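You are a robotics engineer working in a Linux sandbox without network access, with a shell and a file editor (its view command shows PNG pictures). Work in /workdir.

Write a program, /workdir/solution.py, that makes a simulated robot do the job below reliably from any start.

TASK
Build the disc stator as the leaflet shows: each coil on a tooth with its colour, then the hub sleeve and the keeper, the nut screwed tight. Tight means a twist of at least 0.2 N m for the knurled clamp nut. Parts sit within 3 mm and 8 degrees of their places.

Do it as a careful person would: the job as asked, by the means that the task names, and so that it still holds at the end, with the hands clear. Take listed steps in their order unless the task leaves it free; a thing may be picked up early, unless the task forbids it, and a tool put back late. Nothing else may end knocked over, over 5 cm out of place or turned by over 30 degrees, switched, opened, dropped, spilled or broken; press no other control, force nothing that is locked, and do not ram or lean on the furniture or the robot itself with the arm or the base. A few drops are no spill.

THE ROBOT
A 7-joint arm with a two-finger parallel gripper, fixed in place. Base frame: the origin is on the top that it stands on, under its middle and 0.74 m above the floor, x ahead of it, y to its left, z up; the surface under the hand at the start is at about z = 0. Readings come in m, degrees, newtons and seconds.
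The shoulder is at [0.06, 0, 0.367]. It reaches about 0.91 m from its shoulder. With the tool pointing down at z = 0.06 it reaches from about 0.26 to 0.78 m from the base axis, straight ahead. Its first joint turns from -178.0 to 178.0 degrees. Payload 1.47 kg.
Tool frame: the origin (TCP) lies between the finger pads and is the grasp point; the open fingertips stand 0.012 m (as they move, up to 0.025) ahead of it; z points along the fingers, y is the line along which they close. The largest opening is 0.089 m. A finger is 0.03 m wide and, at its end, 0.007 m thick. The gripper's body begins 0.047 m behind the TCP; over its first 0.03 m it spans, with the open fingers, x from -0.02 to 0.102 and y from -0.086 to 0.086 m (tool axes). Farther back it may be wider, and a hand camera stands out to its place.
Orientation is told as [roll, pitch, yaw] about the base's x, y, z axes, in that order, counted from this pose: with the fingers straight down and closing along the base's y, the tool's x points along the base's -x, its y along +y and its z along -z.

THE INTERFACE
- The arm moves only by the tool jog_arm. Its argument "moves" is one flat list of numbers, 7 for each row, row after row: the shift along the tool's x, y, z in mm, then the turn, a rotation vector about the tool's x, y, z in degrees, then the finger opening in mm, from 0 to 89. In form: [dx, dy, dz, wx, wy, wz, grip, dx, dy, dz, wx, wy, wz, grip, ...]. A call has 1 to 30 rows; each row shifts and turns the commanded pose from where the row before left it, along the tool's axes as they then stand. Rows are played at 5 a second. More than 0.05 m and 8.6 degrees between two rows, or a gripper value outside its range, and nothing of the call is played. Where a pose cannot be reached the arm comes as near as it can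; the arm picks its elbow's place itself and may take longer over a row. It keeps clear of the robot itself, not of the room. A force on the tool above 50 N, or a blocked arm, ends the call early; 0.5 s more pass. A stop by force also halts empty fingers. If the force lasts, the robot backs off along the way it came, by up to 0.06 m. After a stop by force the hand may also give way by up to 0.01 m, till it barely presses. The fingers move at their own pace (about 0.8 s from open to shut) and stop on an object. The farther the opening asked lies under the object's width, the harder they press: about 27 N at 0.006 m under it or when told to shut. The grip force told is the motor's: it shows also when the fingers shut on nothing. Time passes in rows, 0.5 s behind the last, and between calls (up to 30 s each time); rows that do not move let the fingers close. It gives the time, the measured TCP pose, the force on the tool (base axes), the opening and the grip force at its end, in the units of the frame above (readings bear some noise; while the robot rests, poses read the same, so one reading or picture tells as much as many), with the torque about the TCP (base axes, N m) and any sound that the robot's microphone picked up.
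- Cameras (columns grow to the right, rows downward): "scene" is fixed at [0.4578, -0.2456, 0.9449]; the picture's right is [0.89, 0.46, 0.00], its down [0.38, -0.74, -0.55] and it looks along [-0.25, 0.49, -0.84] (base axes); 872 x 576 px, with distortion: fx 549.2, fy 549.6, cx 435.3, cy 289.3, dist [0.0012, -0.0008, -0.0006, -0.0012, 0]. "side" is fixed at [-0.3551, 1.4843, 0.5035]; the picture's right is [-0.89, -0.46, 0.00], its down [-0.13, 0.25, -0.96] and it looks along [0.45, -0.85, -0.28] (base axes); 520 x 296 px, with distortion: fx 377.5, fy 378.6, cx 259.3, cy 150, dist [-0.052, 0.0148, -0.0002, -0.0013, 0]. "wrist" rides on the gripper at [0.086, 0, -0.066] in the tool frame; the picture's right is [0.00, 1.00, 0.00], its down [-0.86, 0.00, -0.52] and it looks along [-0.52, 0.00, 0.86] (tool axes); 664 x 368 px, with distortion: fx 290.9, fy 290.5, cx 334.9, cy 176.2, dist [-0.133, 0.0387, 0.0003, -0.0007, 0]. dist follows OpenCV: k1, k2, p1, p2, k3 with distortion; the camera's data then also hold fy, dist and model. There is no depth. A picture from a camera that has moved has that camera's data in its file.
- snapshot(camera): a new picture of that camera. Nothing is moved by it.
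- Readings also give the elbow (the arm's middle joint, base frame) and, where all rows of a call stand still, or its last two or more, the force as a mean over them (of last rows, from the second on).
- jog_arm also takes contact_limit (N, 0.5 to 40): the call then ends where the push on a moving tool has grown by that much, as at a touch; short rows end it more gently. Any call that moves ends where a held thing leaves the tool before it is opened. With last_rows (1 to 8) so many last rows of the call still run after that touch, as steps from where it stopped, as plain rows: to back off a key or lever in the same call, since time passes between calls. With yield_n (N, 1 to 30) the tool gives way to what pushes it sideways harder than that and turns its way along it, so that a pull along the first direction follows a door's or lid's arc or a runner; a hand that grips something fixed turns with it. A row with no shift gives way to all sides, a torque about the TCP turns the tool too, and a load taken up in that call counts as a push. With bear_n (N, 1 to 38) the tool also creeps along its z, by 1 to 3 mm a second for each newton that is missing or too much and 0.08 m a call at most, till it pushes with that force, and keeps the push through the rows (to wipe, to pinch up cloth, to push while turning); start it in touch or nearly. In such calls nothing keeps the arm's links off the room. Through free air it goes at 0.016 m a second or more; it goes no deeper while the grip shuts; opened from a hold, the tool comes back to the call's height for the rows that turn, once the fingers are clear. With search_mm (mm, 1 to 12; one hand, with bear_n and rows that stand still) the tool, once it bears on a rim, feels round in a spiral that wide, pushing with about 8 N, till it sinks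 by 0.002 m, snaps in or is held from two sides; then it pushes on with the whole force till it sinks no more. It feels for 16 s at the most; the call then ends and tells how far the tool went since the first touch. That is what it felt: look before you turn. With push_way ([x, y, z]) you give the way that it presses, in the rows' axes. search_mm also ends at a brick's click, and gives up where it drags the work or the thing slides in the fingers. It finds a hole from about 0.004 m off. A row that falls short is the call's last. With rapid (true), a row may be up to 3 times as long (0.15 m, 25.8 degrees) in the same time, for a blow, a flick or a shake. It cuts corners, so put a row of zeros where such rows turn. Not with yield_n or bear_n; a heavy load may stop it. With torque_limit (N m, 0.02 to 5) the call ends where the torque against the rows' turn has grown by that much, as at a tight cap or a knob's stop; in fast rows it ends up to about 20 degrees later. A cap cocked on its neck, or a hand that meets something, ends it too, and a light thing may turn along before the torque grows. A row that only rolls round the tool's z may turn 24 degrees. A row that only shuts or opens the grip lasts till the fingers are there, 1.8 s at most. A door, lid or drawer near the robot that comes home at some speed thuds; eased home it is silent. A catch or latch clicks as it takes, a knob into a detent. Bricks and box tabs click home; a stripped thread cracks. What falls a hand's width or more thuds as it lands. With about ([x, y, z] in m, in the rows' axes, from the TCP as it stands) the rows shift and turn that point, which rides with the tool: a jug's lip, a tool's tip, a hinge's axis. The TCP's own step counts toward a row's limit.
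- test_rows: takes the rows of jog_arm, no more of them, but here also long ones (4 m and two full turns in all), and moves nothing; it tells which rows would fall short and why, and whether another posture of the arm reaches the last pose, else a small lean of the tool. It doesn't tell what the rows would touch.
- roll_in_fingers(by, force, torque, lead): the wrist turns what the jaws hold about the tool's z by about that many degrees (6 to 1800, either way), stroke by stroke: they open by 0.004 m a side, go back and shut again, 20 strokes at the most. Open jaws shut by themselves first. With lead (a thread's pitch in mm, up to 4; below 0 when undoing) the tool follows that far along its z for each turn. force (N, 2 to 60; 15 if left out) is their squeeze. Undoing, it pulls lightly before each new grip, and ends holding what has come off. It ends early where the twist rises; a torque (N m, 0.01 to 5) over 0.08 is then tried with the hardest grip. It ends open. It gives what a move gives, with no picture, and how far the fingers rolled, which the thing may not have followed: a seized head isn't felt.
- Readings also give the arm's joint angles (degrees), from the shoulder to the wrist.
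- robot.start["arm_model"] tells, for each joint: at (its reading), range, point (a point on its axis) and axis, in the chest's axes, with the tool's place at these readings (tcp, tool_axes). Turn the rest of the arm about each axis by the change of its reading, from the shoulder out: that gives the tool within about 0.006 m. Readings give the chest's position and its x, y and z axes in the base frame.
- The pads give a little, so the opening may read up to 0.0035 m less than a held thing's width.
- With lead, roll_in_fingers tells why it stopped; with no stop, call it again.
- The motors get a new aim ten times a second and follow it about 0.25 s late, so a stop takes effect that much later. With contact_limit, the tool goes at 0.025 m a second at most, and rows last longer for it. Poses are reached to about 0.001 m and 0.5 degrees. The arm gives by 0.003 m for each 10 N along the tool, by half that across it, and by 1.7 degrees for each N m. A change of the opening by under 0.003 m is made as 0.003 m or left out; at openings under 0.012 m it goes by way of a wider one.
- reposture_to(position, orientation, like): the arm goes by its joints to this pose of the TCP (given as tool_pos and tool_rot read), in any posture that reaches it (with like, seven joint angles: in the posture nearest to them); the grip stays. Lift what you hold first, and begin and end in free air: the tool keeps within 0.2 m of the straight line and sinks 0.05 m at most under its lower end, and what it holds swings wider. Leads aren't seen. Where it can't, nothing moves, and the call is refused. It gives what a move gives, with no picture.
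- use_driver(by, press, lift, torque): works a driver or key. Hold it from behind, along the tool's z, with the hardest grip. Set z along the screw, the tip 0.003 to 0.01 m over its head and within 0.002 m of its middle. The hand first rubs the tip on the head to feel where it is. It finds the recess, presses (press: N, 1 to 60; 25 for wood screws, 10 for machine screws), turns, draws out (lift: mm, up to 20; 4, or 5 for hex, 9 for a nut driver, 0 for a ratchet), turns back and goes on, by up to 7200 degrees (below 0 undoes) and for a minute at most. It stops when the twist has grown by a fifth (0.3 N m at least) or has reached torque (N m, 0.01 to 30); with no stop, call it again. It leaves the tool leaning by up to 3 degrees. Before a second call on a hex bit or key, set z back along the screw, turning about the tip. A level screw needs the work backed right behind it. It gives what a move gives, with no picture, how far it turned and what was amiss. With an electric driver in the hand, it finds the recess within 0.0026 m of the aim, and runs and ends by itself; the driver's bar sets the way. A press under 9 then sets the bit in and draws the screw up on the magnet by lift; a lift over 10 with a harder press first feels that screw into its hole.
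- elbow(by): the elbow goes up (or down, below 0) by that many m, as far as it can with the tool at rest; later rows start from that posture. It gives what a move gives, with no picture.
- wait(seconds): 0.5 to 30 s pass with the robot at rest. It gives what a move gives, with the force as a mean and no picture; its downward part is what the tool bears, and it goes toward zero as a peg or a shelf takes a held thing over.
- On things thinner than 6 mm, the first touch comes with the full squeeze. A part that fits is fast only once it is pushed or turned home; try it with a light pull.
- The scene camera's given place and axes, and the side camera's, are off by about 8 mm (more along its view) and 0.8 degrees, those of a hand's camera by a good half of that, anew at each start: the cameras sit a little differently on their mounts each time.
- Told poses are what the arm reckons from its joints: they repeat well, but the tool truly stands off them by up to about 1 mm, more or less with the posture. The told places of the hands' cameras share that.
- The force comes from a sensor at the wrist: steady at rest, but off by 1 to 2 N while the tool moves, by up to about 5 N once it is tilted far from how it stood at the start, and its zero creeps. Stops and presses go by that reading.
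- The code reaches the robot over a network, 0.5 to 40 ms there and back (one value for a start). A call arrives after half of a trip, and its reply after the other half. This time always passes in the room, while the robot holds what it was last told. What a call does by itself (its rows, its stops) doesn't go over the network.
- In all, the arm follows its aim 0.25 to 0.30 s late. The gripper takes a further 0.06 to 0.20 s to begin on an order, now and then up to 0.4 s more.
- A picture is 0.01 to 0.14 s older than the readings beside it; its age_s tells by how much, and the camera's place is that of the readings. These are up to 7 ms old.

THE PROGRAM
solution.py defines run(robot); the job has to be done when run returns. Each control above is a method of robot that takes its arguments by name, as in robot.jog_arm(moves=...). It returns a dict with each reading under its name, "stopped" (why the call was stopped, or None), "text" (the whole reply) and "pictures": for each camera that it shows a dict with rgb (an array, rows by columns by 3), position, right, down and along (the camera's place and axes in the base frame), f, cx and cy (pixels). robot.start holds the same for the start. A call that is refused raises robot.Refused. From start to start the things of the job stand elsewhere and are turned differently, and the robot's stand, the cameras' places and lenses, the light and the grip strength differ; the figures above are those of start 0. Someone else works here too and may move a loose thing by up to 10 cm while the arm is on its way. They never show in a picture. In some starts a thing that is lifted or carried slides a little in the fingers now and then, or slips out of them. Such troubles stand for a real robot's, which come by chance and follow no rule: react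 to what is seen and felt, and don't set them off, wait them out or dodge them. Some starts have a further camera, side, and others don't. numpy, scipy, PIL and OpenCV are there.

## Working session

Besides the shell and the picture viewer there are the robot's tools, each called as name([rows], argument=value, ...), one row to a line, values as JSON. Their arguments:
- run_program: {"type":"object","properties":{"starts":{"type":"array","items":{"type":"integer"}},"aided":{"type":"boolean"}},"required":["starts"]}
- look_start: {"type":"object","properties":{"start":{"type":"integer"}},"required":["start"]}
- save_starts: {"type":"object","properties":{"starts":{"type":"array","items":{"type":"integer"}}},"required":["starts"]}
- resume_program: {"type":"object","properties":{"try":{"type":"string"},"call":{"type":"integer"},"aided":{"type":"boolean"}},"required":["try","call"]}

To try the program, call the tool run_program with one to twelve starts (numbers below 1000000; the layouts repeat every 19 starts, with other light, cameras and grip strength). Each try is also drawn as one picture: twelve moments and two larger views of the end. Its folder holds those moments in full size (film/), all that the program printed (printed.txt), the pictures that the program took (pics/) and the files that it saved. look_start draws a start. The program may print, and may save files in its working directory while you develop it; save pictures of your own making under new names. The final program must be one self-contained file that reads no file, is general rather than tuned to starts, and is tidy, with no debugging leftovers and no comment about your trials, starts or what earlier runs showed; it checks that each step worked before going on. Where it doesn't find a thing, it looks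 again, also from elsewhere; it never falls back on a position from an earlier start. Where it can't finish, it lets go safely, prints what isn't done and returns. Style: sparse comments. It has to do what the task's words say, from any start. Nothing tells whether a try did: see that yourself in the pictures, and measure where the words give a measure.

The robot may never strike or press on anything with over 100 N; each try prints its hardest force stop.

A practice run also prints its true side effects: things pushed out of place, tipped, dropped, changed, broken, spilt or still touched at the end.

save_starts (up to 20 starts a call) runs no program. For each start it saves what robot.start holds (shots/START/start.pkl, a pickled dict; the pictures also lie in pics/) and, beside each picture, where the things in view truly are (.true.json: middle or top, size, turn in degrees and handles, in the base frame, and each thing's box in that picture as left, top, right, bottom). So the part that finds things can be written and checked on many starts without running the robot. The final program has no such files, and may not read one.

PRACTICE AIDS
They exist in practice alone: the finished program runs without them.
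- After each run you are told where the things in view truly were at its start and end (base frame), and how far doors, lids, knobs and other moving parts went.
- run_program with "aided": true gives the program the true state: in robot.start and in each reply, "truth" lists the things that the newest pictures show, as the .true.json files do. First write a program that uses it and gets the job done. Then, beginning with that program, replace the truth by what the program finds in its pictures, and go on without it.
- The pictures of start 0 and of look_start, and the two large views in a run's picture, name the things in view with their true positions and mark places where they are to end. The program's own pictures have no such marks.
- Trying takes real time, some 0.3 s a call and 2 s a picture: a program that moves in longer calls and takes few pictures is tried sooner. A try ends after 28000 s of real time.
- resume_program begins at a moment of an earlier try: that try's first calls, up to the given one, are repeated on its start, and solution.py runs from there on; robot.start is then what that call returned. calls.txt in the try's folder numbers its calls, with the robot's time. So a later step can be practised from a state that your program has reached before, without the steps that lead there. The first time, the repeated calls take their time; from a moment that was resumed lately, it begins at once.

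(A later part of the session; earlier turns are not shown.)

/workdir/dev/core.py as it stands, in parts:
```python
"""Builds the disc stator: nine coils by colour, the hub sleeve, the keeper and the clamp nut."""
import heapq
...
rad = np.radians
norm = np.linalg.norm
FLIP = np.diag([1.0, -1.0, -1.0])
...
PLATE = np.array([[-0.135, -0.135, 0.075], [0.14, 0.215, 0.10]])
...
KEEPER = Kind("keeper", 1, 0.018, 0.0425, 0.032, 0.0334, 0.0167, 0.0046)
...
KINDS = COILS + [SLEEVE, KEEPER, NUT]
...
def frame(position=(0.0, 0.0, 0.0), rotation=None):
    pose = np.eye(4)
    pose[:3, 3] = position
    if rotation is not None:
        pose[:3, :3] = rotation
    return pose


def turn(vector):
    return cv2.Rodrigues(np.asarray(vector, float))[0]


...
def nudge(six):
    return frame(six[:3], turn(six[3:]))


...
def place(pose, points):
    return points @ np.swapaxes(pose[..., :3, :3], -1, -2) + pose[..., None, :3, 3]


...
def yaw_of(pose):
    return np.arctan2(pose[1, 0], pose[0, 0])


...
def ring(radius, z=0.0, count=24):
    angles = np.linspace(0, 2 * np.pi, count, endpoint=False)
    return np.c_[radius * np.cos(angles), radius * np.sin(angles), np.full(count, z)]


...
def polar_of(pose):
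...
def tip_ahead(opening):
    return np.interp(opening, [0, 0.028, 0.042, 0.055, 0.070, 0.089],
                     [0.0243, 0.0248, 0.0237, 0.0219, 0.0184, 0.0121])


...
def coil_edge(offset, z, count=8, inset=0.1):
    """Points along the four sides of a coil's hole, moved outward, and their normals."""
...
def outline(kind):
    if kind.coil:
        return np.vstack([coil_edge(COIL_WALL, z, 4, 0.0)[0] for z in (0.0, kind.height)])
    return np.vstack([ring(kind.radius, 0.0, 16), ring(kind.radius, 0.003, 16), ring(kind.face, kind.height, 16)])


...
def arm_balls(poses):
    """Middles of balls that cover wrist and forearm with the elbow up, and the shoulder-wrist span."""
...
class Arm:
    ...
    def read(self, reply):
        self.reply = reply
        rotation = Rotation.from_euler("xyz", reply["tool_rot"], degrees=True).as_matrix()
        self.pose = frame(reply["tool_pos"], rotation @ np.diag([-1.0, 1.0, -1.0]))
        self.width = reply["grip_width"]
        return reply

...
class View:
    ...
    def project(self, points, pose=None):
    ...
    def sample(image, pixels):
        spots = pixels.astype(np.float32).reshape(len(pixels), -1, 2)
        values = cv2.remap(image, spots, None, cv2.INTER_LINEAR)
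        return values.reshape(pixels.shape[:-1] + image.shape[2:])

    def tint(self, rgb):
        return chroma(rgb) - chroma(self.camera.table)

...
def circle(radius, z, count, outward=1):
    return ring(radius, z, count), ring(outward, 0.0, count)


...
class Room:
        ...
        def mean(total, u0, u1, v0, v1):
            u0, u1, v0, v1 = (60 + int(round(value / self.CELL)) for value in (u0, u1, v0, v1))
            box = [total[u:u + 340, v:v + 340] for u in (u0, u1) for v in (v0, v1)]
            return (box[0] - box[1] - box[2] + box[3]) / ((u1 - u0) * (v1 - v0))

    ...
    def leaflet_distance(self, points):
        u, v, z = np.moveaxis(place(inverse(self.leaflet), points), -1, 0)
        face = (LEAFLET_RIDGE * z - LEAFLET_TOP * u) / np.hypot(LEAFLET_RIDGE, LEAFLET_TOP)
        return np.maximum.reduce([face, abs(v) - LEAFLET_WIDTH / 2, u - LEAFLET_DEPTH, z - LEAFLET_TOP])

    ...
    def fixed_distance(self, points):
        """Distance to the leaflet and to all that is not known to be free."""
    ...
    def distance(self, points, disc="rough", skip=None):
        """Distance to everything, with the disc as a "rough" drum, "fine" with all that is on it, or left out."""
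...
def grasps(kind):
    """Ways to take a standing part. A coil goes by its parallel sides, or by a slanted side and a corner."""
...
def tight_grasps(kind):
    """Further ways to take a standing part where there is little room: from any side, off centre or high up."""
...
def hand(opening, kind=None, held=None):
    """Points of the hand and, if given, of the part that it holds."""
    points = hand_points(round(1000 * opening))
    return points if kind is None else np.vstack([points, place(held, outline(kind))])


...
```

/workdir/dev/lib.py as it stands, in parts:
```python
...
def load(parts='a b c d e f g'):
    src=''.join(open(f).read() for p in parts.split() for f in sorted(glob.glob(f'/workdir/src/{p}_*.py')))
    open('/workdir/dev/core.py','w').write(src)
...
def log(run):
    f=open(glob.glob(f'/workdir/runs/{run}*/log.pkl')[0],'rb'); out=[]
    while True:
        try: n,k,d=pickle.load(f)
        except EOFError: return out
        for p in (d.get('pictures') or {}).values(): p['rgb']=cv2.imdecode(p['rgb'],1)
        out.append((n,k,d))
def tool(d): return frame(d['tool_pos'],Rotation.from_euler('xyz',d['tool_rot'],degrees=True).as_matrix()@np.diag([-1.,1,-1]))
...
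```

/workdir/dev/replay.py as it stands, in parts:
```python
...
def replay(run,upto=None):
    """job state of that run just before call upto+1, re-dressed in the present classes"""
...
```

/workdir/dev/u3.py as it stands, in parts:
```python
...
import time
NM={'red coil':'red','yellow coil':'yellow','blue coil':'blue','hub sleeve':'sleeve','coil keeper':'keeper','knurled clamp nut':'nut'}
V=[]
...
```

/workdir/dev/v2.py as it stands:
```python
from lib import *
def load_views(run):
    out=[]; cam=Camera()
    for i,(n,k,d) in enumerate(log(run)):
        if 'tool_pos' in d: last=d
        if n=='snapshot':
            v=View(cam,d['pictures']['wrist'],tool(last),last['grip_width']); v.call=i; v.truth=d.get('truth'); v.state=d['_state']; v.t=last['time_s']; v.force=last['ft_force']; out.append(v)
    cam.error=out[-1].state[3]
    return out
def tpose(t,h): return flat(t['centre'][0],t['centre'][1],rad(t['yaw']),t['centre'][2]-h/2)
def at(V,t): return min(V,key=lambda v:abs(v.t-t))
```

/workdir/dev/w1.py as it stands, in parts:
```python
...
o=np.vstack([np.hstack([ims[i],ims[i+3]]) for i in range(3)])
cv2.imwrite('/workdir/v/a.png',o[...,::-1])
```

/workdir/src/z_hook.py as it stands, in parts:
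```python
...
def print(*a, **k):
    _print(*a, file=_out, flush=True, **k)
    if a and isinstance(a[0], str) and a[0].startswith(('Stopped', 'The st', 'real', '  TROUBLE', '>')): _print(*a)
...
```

View /workdir/runs/019_start109/film.png

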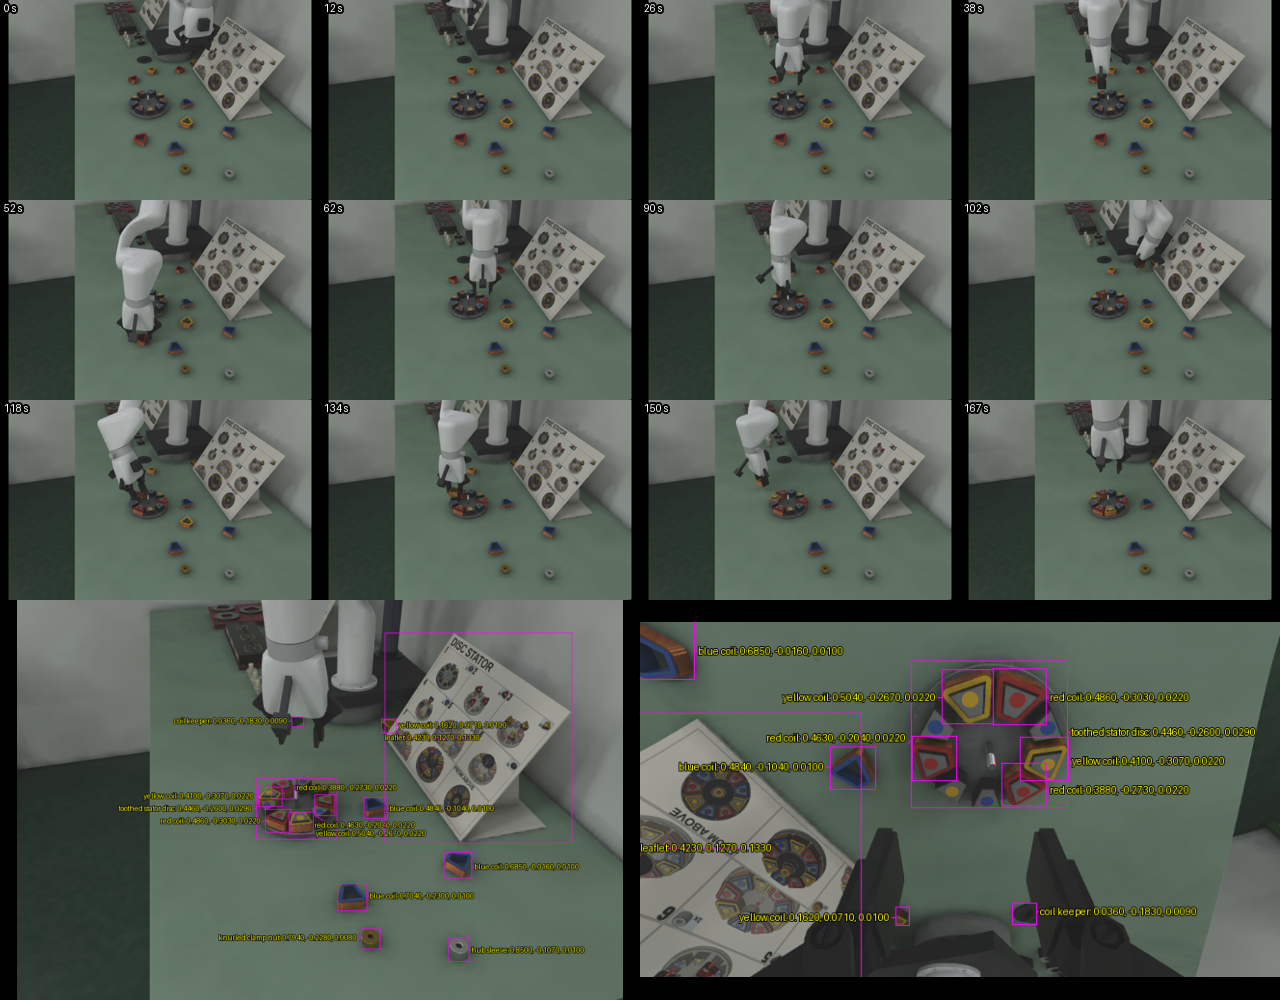

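```bash
cd /workdir/dev; cat > w2.py <<'E'
from replay import *
job=replay('019_start109'); room=job.room
pickle.dump(job.room,open('/tmp/room109.pkl','wb'))
print('leaflet',np.round(room.leaflet[:2,3],3),np.degrees(yaw_of(room.leaflet)))
print(np.round(place(room.leaflet,np.array([[0,-.21,0],[0,.21,0],[.153,-.21,.265],[.153,.21,.265]])),3))
part=[p for p in room.parts if p.kind.name=='yellow'][0]; print(part.pose[:2,3],np.degrees(yaw_of(part.pose)))
res=[]
for g in grasps(part.kind)+tight_grasps(part.kind):
    pose=part.pose@g.pose; P=place(pose,hand(g.width+0.008))
    outside=np.maximum(PLATE[0]-P,P-PLATE[1]); pl=(norm(np.maximum(outside,0),axis=1)+np.minimum(outside.max(1),0)).min()
    lf=room.leaflet_distance(P).min(); b,span=arm_balls(pose[None]); ar=room.fixed_distance(b[0]).min()-0.05
    al=room.distance(P,'fine',part).min()
    res.append((min(al,ar),al,pl,lf,ar,span[0],*np.degrees(polar_of(pose)[3:]),g.awkward,g.width))
res.sort(reverse=True)
np.set_printoptions(suppress=True,linewidth=150)
print('min all plate leaf arm span twist out side awk width')
print(np.round(np.array(res[:25]),3))
E
python3 w2.py
```

```text
trouble there is no room to take and fit a yellow part
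leaflet [0.419 0.035] 88.0
[[0.629 0.028 0.   ]
 [0.209 0.042 0.   ]
 [0.634 0.18  0.265]
 [0.214 0.195 0.265]]
[0.16165403 0.0700741 ] 32.26772636604426
min all plate leaf arm span twist out side awk width
[[   0.004    0.004    0.004    0.007    0.063    0.1     32.17     0.       0.       2.388    0.047]
 [   0.       0.       0.003    0.003    0.059    0.106   32.17     0.       0.       2.013    0.047]
 [  -0.003   -0.003   -0.002   -0.       0.065    0.1     45.68     0.       0.       2.5      0.049]
 [  -0.003   -0.003   -0.002   -0.       0.065    0.1   -134.32     0.       0.       2.5      0.049]
 [  -0.004   -0.004   -0.004    0.007    0.063    0.096   34.142    0.       0.       1.988    0.047]
 [  -0.004   -0.004   -0.003   -0.001    0.061    0.107 -134.32     0.       0.       2.125    0.049]
 [  -0.004   -0.004   -0.003   -0.001    0.061    0.107   45.68     0.       0.       2.125    0.049]
 [  -0.005   -0.005   -0.005    0.004    0.059    0.103   34.142    0.       0.       1.613    0.047]
 [  -0.006   -0.006   -0.002   -0.003    0.166    0.215  -95.184   -4.337   47.804    2.538    0.042]
 [  -0.006   -0.006   -0.002   -0.003    0.166    0.215   84.816   -4.337   47.804    2.538    0.042]
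 [  -0.007   -0.007   -0.006   -0.004    0.161    0.21   -91.483   -1.242   47.984    2.138    0.042]
 [  -0.007   -0.007   -0.006   -0.004    0.161    0.21    88.517   -1.242   47.984    2.138    0.042]
 [  -0.008   -0.008    0.001   -0.005    0.071    0.137   49.764  -12.919   15.268    2.849    0.049]
 [  -0.008   -0.008    0.001   -0.005    0.071    0.137 -130.236  -12.919   15.268    2.849    0.049]
 [  -0.008   -0.008   -0.008   -0.001    0.066    0.099   60.773    0.       0.       2.504    0.049]
 [  -0.008   -0.008   -0.008   -0.001    0.066    0.099 -119.227    0.       0.       2.504    0.049]
 [  -0.008   -0.008   -0.008   -0.005    0.068    0.097  -59.399    0.       0.       2.104    0.049]
 [  -0.008   -0.008   -0.008   -0.005    0.068    0.097  120.601    0.       0.       2.104    0.049]
 [  -0.008   -0.008   -0.008   -0.004    0.061    0.099  123.672    0.       0.       2.504    0.049]
 [  -0.008   -0.008   -0.008   -0.004    0.061    0.099  -56.328    0.       0.       2.504    0.049]
 [  -0.008   -0.008   -0.008    0.007    0.063    0.097 -131.711    0.       0.       2.1      0.049]
 [  -0.008   -0.008   -0.008    0.007    0.063    0.097   48.289    0.       0.       2.1      0.049]
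 [  -0.008   -0.008   -0.008   -0.001    0.066    0.097  136.255    0.       0.       2.1      0.049]
 [  -0.008   -0.008   -0.008   -0.001    0.066    0.097  -43.745    0.       0.       2.1      0.049]
 [  -0.008   -0.008   -0.008    0.008    0.064    0.093   36.338    0.       0.       2.388    0.047]]
```

```bash
cd /workdir/dev; cat > w3.py <<'E'
from lib import *
room=pickle.load(open('/tmp/room109.pkl','rb'))
part=[p for p in room.parts if p.kind.name=='yellow'][0]; kind=part.kind
points = outline(kind)
res=[]
for heading in rad(np.arange(0,360,5)):
    along, across = (points @ turn((0, 0, heading))).T[:2]
    width, middle = np.ptp(across), (across.max() + across.min()) / 2
    ends = np.mean([along[side * across > (side * across).max() - 0.001].mean() for side in (1, -1)])
    for pitch in rad([40,48,55,62,70,-40,-48,-55,-62,-70]):
        rotation = turn((0, 0, heading)) @ FLIP @ turn((0, pitch, 0))
        for aside, lowest in [(0,0.004),(0.008,0.004),(-0.008,0.004),(0,0.009)]:
            position = turn((0, 0, heading)) @ (ends + aside, middle, 0) - 0.011 * rotation[:, 2]
            position[2] = lowest + tip_ahead(width) * np.cos(pitch) + 0.015 * abs(np.sin(pitch))
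            pose=part.pose@frame(position,rotation); P=place(pose,hand(width+0.008))
            outside=np.maximum(PLATE[0]-P,P-PLATE[1]); pl=(norm(np.maximum(outside,0),axis=1)+np.minimum(outside.max(1),0)).min()
            if pl<0: continue
            lf=room.leaflet_distance(P).min(); b,span=arm_balls(pose[None]); ar=room.fixed_distance(b[0]).min()-0.05
            al=room.distance(P,'fine',part).min()
            res.append((min(al,ar,P[:,2].min()+0.004),P[:,2].min(),pl,lf,ar,span[0],*np.degrees(polar_of(pose)[3:]),np.degrees(heading),np.degrees(pitch),width,aside,lowest))
res.sort(reverse=True)
np.set_printoptions(suppress=True,linewidth=170)
print('min z plate leaf arm span twist out side head pitch width aside lowest')
print(np.round(np.array(res[:30]),3))
E
python3 w3.py
```

```text
min z plate leaf arm span twist out side head pitch width aside lowest
[[  -0.004    0.005    0.001   -0.001    0.187    0.271  -88.973    1.112   61.99    80.      62.       0.046   -0.008    0.004]
 [  -0.004    0.004    0.007   -0.001    0.182    0.312  -89.267    0.896   69.994   80.      70.       0.046   -0.008    0.004]
 [  -0.004    0.005    0.006   -0.001    0.18     0.279  -94.537   -4.904   61.806   85.      62.       0.044   -0.008    0.004]
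 [  -0.006    0.005    0.002   -0.003    0.167    0.248  -95.569   -5.338   54.74    90.      55.       0.042   -0.008    0.004]
 [  -0.006    0.004    0.01    -0.003    0.168    0.315  -91.108   -1.354   69.987   85.      70.       0.044    0.       0.004]
 [  -0.006    0.009    0.007   -0.003    0.171    0.312  -91.108   -1.354   69.987   85.      70.       0.044    0.       0.009]
 [  -0.006    0.004    0.004   -0.003    0.176    0.308  -85.505    5.486   69.785   80.      70.       0.046    0.       0.004]
 [  -0.006    0.009    0.001   -0.003    0.178    0.304  -85.505    5.486   69.785   80.      70.       0.046    0.       0.009]
 [  -0.006    0.005    0.008   -0.003    0.165    0.281  -95.892   -6.364   61.672   90.      62.       0.042   -0.008    0.004]
 [  -0.006    0.005    0.003   -0.003    0.174    0.274  -90.817   -0.884   61.994   85.      62.       0.044    0.       0.004]
 [  -0.006    0.01     0.001   -0.003    0.177    0.271  -90.817   -0.884   61.994   85.      62.       0.044    0.       0.009]
 [  -0.007    0.004    0.013   -0.004    0.174    0.32   -94.826   -5.889   69.752   85.      70.       0.044   -0.008    0.004]
 [  -0.008    0.005    0.001   -0.005    0.168    0.269  -87.091    3.147   61.92    85.      62.       0.044    0.008    0.004]
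 [  -0.009    0.004    0.015   -0.006    0.159    0.322  -96.179   -7.534   69.593   90.      70.       0.042   -0.008    0.004]
 [  -0.009    0.01     0.002   -0.006    0.162    0.273  -92.196   -2.376   61.954   90.      62.       0.042    0.       0.009]
 [  -0.01     0.004    0.012   -0.007    0.153    0.317  -92.486   -3.036   69.934   90.      70.       0.042    0.       0.004]
 [  -0.01     0.009    0.009   -0.007    0.156    0.314  -92.486   -3.036   69.934   90.      70.       0.042    0.       0.009]
 [  -0.01     0.004    0.001    0.       0.188    0.305  -83.636    7.759   69.569   75.      70.       0.047   -0.008    0.004]
 [  -0.01     0.005    0.001   -0.007    0.154    0.271  -88.482    1.642   61.978   90.      62.       0.042    0.008    0.004]
 [  -0.01     0.005    0.004   -0.007    0.16     0.276  -92.196   -2.376   61.954   90.      62.       0.042    0.       0.004]
 [  -0.011    0.004    0.007   -0.008    0.162    0.31   -87.381    3.198   69.927   85.      70.       0.044    0.008    0.004]
 [  -0.011    0.004    0.002   -0.006    0.169    0.303  -81.781   10.007   69.281   80.      70.       0.046    0.008    0.004]
 [  -0.012    0.005    0.003   -0.009    0.152    0.25   -96.929   -6.636   54.598   95.      55.       0.044   -0.008    0.004]
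 [  -0.012    0.005    0.009   -0.009    0.149    0.284  -97.249   -7.824   61.504   95.      62.       0.044   -0.008    0.004]
 [  -0.013    0.01     0.002   -0.01     0.146    0.275  -93.581   -3.872   61.879   95.      62.       0.044    0.       0.009]
 [  -0.013    0.005    0.001   -0.01     0.146    0.245  -93.257   -3.125   54.911   95.      55.       0.044    0.       0.004]
 [  -0.013    0.004    0.017   -0.01     0.142    0.324  -97.533   -9.177   69.396   95.      70.       0.044   -0.008    0.004]
 [  -0.013    0.005    0.006   -0.01     0.141    0.258 -102.395  -11.805   53.718  100.      55.       0.046   -0.008    0.004]
 [  -0.014    0.004    0.009   -0.011    0.147    0.312  -88.772    1.5     69.984   90.      70.       0.042    0.008    0.004]
 [  -0.015    0.005    0.014   -0.012    0.138    0.292 -102.705  -13.636   60.482  100.      62.       0.046   -0.008    0.004]]
```

```bash
cd /workdir/dev; cat > w4.py <<'E'
from v2 import *
np.set_printoptions(suppress=True,linewidth=170)
run,t0,t1=sys.argv[1],float(sys.argv[2]),float(sys.argv[3]); t=0; shown=0
for i,(n,k,d) in enumerate(log(run)):
    t=d.get('time_s',t)
    if 'tool_pos' in d: last=d
    if t0<=t<=t1:
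        if 'tool_pos' in d: print(i,t,n[:6],np.round(polar_of(tool(d))*[57.3,1,1,57.3,57.3,57.3],2),np.round(d['joint angles']).astype(int).tolist(),(d['stopped'] or '')[:80])
        elif n=='test_rows' and d.get('would fall short') and shown<int(sys.argv[4]):
            shown+=1
            p=tool(last); 
            for r in np.reshape(k['moves'],(-1,7)):
                p=p@nudge(np.r_[r[:3]/1000,rad(r[3:6])]); print('      ',np.round(polar_of(p)*[57.3,1,1,57.3,57.3,57.3],2),'span %.3f'%arm_balls(p[None])[1][0])
            print('   ',d['would fall short'][:400])
        elif 'refused' in d: print(i,n,k,d)
E
python3 w4.py 021_start116 76 125 2; python3 w4.py 021_start127 103 108 2
```

```text
71 76.5 jog_ar [39.16  0.32  0.06 27.83 14.51 -7.44] [43, 21, 14, 164, 47, -22, -2] 
72 78.0 jog_ar [39.12  0.32  0.06 28.1  14.6  -7.69] [43, 21, 14, 164, 47, -23, -2] 
73 79.4 jog_ar [39.18  0.32  0.11 28.02 14.61 -8.1 ] [57, 12, 5, 152, 114, -15, -65] 
       [ 32.52   0.55   0.09  36.99  18.43 -15.55] span 0.406
       [ 25.87   0.77   0.06  45.95  22.25 -23.  ] span 0.626
       [ 25.87   0.77   0.03  45.95  22.25 -23.  ] span 0.632
    row 2, 3 (row 2: the arm is stretched; short by 0.121 m and 9.0 degrees; another posture of the arm reaches the last pose)
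       [32.05  0.54  0.09  1.51 18.18  1.02] span 0.401
       [ 24.93   0.77   0.06 -25.    21.75  10.14] span 0.617
       [ 24.93   0.77   0.03 -25.    21.75  10.14] span 0.623
    row 2, 3 (row 2: joint 7 at its end (1 is at the shoulder); short by 0.11 m and 9.0 degrees; another posture of the arm reaches the last pose)
83 90.7 jog_ar [ 26.52   0.71   0.07 -18.1   33.86  13.61] [-2, 95, 89, 50, 86, -49, -175] 
85 95.0 jog_ar [25.11  0.3   0.38  0.4  -0.1   0.  ] [-52, 44, 115, 118, 141, -86, -130] 
86 101.0 repost [25.06  0.3   0.38 -0.14  0.1   0.1 ] [34, -36, -7, 140, -4, 76, 4] 
88 104.6 jog_ar [ 24.82   0.77   0.06 -25.22  36.06  17.08] [17, 67, 12, 71, 48, 12, -76] 
90 105.5 jog_ar [ 24.87   0.77   0.06 -24.07  36.49  16.39] [17, 68, 12, 71, 48, 10, -76] 
91 107.0 jog_ar [ 24.92   0.77   0.03 -24.52  36.36  16.67] [17, 72, 14, 67, 47, 10, -77] 
93 108.2 jog_ar [ 24.91   0.77   0.03 -24.62  36.53  16.55] [16, 72, 14, 68, 47, 10, -78] 
94 109.8 jog_ar [ 24.97   0.77   0.06 -24.66  36.43  16.54] [17, 67, 13, 71, 47, 10, -76] 
96 112.2 jog_ar [ 24.98   0.69   0.11 -24.62  36.56  16.48] [5, 50, 26, 98, 58, 1, -91] 
97 114.2 jog_ar [44.53  0.55  0.06  4.72 39.89 -3.04] [1, 72, 60, 124, 41, -58, -72] 
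99 115.0 jog_ar [44.67  0.55  0.04  3.86 39.61 -2.67] [2, 74, 57, 123, 38, -57, -71] 
100 116.9 jog_ar [44.53  0.55  0.03  4.03 40.1  -2.83] [2, 75, 56, 122, 36, -58, -70] stopped in row 4: the force on the tool changed by as much as was asked; the com
101 118.0 jog_ar [44.53  0.55  0.03  4.03 40.1  -2.83] [2, 75, 56, 122, 36, -58, -70] 
102 119.0 jog_ar [44.51  0.55  0.06  3.97 40.11 -2.7 ] [1, 70, 58, 125, 40, -57, -70] 
104 122.6 jog_ar [45.06  0.3   0.38 -0.05  0.   -0.1 ] [-31, 46, 116, 118, 139, -87, -129] 
105 reposture_to {'position': [0.272, 0.2124, 0.3802], 'orientation': [0, 0, -134.94599833878658], 'like': [45.05400166121342, -30, 0, 130, 0, 80, 0]} {'refused': 'it found no way there; nothing moved', '_state': (None, None, array([[ 0.99989579, -0.01443606,  0.        ,  0.30028975],
       [ 0.01443606,  0.99989579,  0.        ,  0.26018384],
       [ 0.        ,  0.        ,  1.        ,  0.        ],
       [ 0.        ,  0.        ,  0.        ,  1.        ]]), array([[ 0.99997703,  0.00641208,  0.00219441, -0.00135218],
       [-0.0064228 ,  0.99996731,  0.00491183, -0.00014731],
       [-0.00216284, -0.00492581,  0.99998553,  0.0006218 ],
       [ 0.        ,  0.        ,  0.        ,  1.        ]]))}
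107 124.3 jog_ar [45.1   0.3   0.38 -0.01 -0.2  -0.1 ] [-31, 46, 116, 118, 139, -87, -129] 
92 105.1 jog_ar [89.87  0.3   0.38 -0.13  0.1   0.3 ] [31, -52, 41, 137, 31, 87, -33] 
93 107.7 repost [89.78  0.3   0.38 -0.03  0.2  -0.2 ] [87, -36, 2, 140, 1, 76, -1] 
       [110.26   0.3    0.27   2.92  -7.86   0.72] span 0.303
       [130.75   0.3    0.16   5.86 -15.92   1.63] span 0.299
       [130.75   0.3    0.06   5.86 -15.92   1.63] span 0.294
       [130.75   0.3    0.03   5.86 -15.92   1.63] span 0.300
    row 2, 3, 4 (row 2: the arm would meet the robot's body; short by 0.076 m and 10.0 degrees; another posture of the arm reaches the last pose)
       [110.2    0.31   0.27  -2.15  -9.87  -0.85] span 0.316
       [130.61   0.31   0.16  -4.28 -19.95  -1.49] span 0.328
       [130.61   0.31   0.06  -4.28 -19.95  -1.49] span 0.327
       [130.61   0.31   0.03  -4.28 -19.95  -1.49] span 0.333
    row 2, 3, 4 (row 2: the arm would meet the robot's body; short by 0.057 m and 9.0 degrees; another posture of the arm reaches the last pose)
```

```bash
cd /workdir/dev; cat > w5.py <<'E'
from v2 import *
import os
for r in sorted(glob.glob('/workdir/runs/0*')):
    r=os.path.basename(r)
    if r<sys.argv[1] or not os.path.exists(f'/workdir/runs/{r}/dev.txt') or 'slipped' not in open(f'/workdir/runs/{r}/dev.txt').read(): continue
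    L=log(r); prev=None; t0=None; pend=None
    for i,(n,k,d) in enumerate(L):
        st=d.get('_state') or (None,)*4
        if 'tool_pos' in d:
            if st[0] and not prev: t0=last['time_s']; p0=np.array(last['tool_pos'])
            if st[0] and d['grip_width']<dict(sleeve=.02,nut=.02,keeper=.026).get(st[0],.034) or (st[0] and 'left' in (d['stopped'] or '')):
                print(r,st[0],'dt %.1f'%(d['time_s']-t0),'z',d['tool_pos'][2],'from pick %.3f'%norm(np.array(d['tool_pos'])[:2]-p0[:2]),'to disc %.3f'%norm(np.array(d['tool_pos'])[:2]-st[2][:2,3]),(d['stopped'] or '')[:70])
            prev=st[0]; last=d
E
python3 w5.py 017
```

```text
019_start107 sleeve dt 2.7 z 0.0963 from pick 0.144 to disc 0.186 stopped in row 5: the held thing left the tool; the commanded pose is 
019_start107 nut dt 2.8 z 0.1058 from pick 0.122 to disc 0.144 stopped in row 4: the held thing left the tool; the commanded pose is 
021_start114 blue dt 2.9 z 0.0614 from pick 0.161 to disc 0.167 stopped in row 5: the held thing left the tool; the commanded pose is 
021_start115 red dt 1.8 z 0.0615 from pick 0.006 to disc 0.218 stopped in row 1: the held thing left the tool; the commanded pose is 
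021_start115 red dt 3.3 z 0.0618 from pick 0.128 to disc 0.154 stopped in row 6: the held thing left the tool; the commanded pose is 
021_start115 blue dt 4.0 z 0.0793 from pick 0.150 to disc 0.076 stopped in row 7: the held thing left the tool; the commanded pose is 
021_start118 yellow dt 3.6 z 0.07 from pick 0.114 to disc 0.311 stopped in row 5: the held thing left the tool; the commanded pose is 
021_start118 blue dt 1.1 z 0.0619 from pick 0.000 to disc 0.165 stopped in row 2: the held thing left the tool; the commanded pose is 
021_start118 blue dt 4.6 z 0.0799 from pick 0.222 to disc 0.062 stopped in row 4: the held thing left the tool; the commanded pose is 
```

```bash
cd /workdir/dev; cat > w6.py <<'E'
from v2 import *
import collections
S=collections.defaultdict(list)
names={'red':'red coil','yellow':'yellow coil','blue':'blue coil','sleeve':'hub sleeve','keeper':'coil keeper','nut':'knurled clamp nut'}
for run in ['021_start114','021_start115','021_start117','021_start119','021_start124','021_start129','019_start111','019_start106']:
    for v in load_views(run):
        if not v.truth or v.state[0] or v.pose[2,3]>0.3: continue
        clear=v.clear(); eye=v.pose[:3,3]
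        def add(label,P,N):
            w=((eye-P)*N).sum(1)/norm(eye-P,axis=1); u=v.project(P); ok=(w>0.35)&(v.sample(clear,u)>0.9)&(norm(eye-P,axis=1)<0.25)
            if ok.sum(): 
                c=v.sample(v.rgb,u[ok]); S[label].append(np.c_[v.tint(c),np.log((c[:,1]+4)/v.camera.table[1])])
        for t in v.truth:
            for k in KINDS:
                if t['name']==names[k.name] and t['tilt']<2 and t['centre'][2]<0.011:
                    pose=tpose(t,k.height)
                    if k.coil:
                        P,N=coil_edge(0.0026,0.02,4); add(k.name,place(pose,P),P*0+(0,0,1))
                        P,N=coil_edge(0.0062,0.01,4,0.2); add('copper',place(pose,P),N@pose[:3,:3].T)
                    else:
                        P=ring((k.face+k.bore)/2,k.height,12); add(k.name,place(pose,P),P*0+(0,0,1))
                        P=ring(k.face,k.height*0.6,12); add(k.name+'_side',place(pose,P),ring(1,0,12)@pose[:3,:3].T)
                        if k is KEEPER: P=ring(0.036,0.003,12); add('flange',place(pose,P),P*0+(0,0,1))
            if 'disc' in t['name']:
                pose=tpose(t,0.058); P=ring(0.028,0.012,12); add('disc',place(pose,P),P*0+(0,0,1))
                P=ring(0.11,0,12); add('table',place(pose,P),P*0+(0,0,1))
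pickle.dump(dict(S),open('/tmp/S.pkl','wb'))
cols={'red':(255,0,0),'yellow':(255,255,0),'blue':(60,60,255),'copper':(255,140,60),'sleeve':(255,255,255),'sleeve_side':(0,255,255),'keeper':(255,0,255),'keeper_side':(150,0,150),'flange':(255,150,255),'nut':(150,255,0),'nut_side':(90,140,0),'disc':(128,128,128),'table':(0,150,60)}
im=np.zeros((600,1300,3),np.uint8)
for j,(k,a) in enumerate(S.items()):
    a=np.vstack(a); print('%-12s'%k,len(a),np.round(np.percentile(a,[10,50,90],axis=0).T,2).tolist())
    a=a[np.random.permutation(len(a))[:700]]
    for r,b,g in a:
        cv2.circle(im,(int(220+r*330),int(300-b*250)),1,cols[k],-1); cv2.circle(im,(int(1000+(r+b)*250),int(220-g*150)),1,cols[k],-1)
    cv2.putText(im,k,(5,15+14*j),0,0.45,cols[k])
cv2.imwrite('/workdir/v/a.png',im[...,::-1])
E
python3 w6.py
```

```text
disc         1658 [[0.11, 0.13, 0.15], [0.1, 0.12, 0.14], [-0.59, -0.29, 0.02]]
table        1044 [[-0.01, 0.01, 0.03], [-0.01, 0.01, 0.02], [-0.23, 0.01, 0.17]]
red          1089 [[0.64, 0.9, 1.06], [0.06, 0.09, 0.13], [-0.93, -0.74, -0.37]]
copper       1192 [[0.45, 0.52, 0.61], [-0.28, -0.16, -0.08], [-0.83, -0.59, -0.2]]
yellow       1424 [[0.3, 0.33, 0.35], [-0.84, -0.64, -0.35], [-0.17, 0.1, 0.3]]
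blue         1428 [[-0.17, -0.05, 0.05], [0.39, 0.51, 0.61], [-0.64, -0.41, -0.08]]
nut          708 [[0.3, 0.33, 0.35], [-0.5, -0.42, -0.32], [-0.5, -0.21, 0.56]]
nut_side     215 [[0.16, 0.19, 0.21], [-0.42, -0.35, -0.26], [-0.63, -0.49, -0.31]]
sleeve       528 [[0.12, 0.13, 0.15], [0.09, 0.11, 0.15], [-0.23, 0.08, 0.57]]
sleeve_side  144 [[-0.01, 0.01, 0.03], [-0.0, 0.02, 0.04], [-0.34, -0.21, -0.06]]
keeper       379 [[0.12, 0.15, 0.17], [0.12, 0.14, 0.17], [-1.09, -0.8, -0.31]]
keeper_side  160 [[0.12, 0.15, 0.18], [0.09, 0.13, 0.17], [-1.16, -1.02, -0.9]]
flange       389 [[0.12, 0.15, 0.17], [0.11, 0.14, 0.17], [-1.0, -0.76, -0.41]]
```

View /workdir/v/a.png

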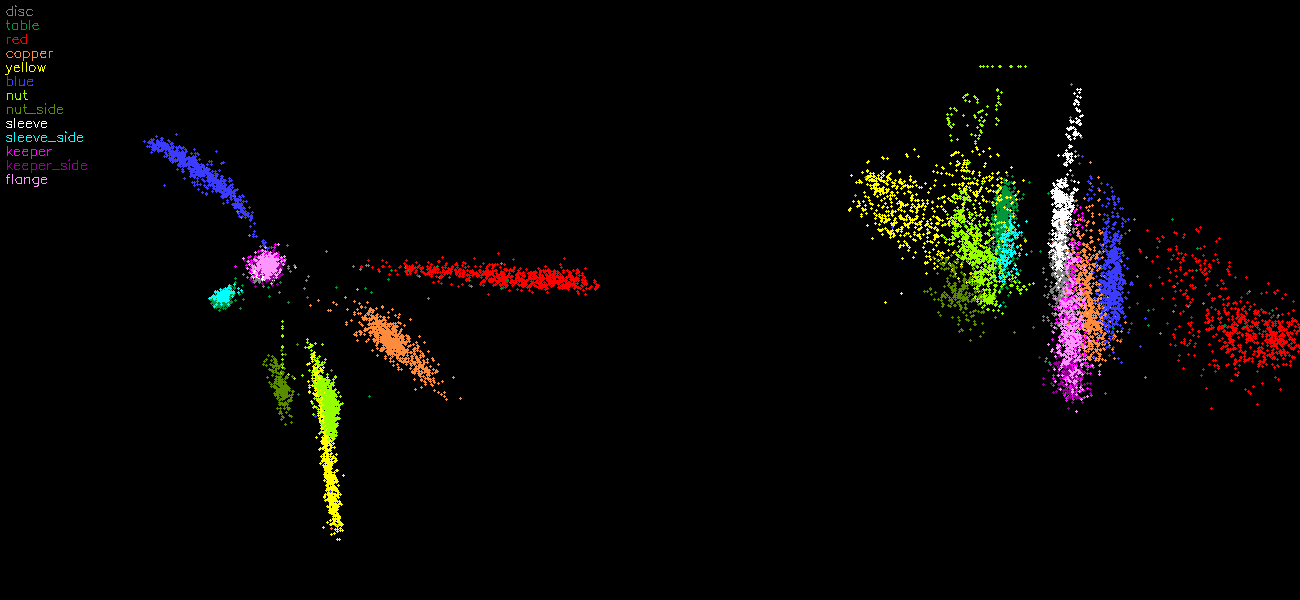

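```bash
cd /workdir/dev; grep -B6 -A6 "disc was not" ../runs/021_start114/dev.txt | cut -c1-170; cat > w7.py <<'E'
from v2 import *
import os
seen=set()
for r in sorted(glob.glob('/workdir/runs/0*')):
    r=os.path.basename(r)
    if r<'017' or not os.path.exists(f'/workdir/runs/{r}/dev.txt') or 'slipped' not in open(f'/workdir/runs/{r}/dev.txt').read(): continue
    for v in load_views(r):
        for t in v.truth or []:
            if t.get('tilt',0)>40 and 'leaf' not in t['name'] and (r,t['name']) not in seen and ('coil' in t['name'] or 'nut' in t['name'] or 'sleeve' in t['name']):
                seen.add((r,t['name'])); print(r,v.t,v.call,t['name'],t['centre'],t['tilt'])
E
python3 w7.py
```

```text
 pick red [ 0.413 -0.058] 0/0.0 w 0.0419 J7 -62.8 t 97.6
  held q 0.73[-0.3 -0.2 -0.3  0.2  0.1  0.1] disc q 1.00 [-0.1  0.9 -0.1 -0. ]
  in h -0.0 [-0.3 -0. ] [-2.8, -0.4, 0.8] False
  seated q 0.86 [ 0.1 -1.1  0.7  0.2 -0.6 -0.4]
 pick red [0.476 0.669] 32/1.8 w 0.0464 J7 33.6 t 117.8
  held q 0.85[ 1.  -0.3 -1.2  0.  -0.8  0.1] disc q 0.00 [0. 0. 0. 0.]
  TROUBLE the disc was not where it had been 127.5
  held q 0.86[ 0.  -0.1 -0.  -0.  -0.4  0. ] pick red [0.08  0.379] 0/0.0 w 0.0419 J7 17.5 t 144.2
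  held q 0.94[ 0.4  0.3  0.2 -0.2  0.   0.1] disc q 1.00 [0.3 1.3 0.8 0.3]
  in h 20.6 [ 0.2 -0.4] [-0.2, -0.4, -0.5] True
  felt h 0.4 [-0.8, -1.3, 0.3] stopped in row 2: it sank and bears again, or is h 166.9
  seated q 0.86 [ 0.9 -0.3  0.5  0.3  0.8 -0.4]
 pick yellow [0.397 0.43 ] 0/0.0 w 0.0419 J7 40.8 t 174.8
019_start107 315.8 260 hub sleeve [0.414, -0.317, 0.01] 180
```

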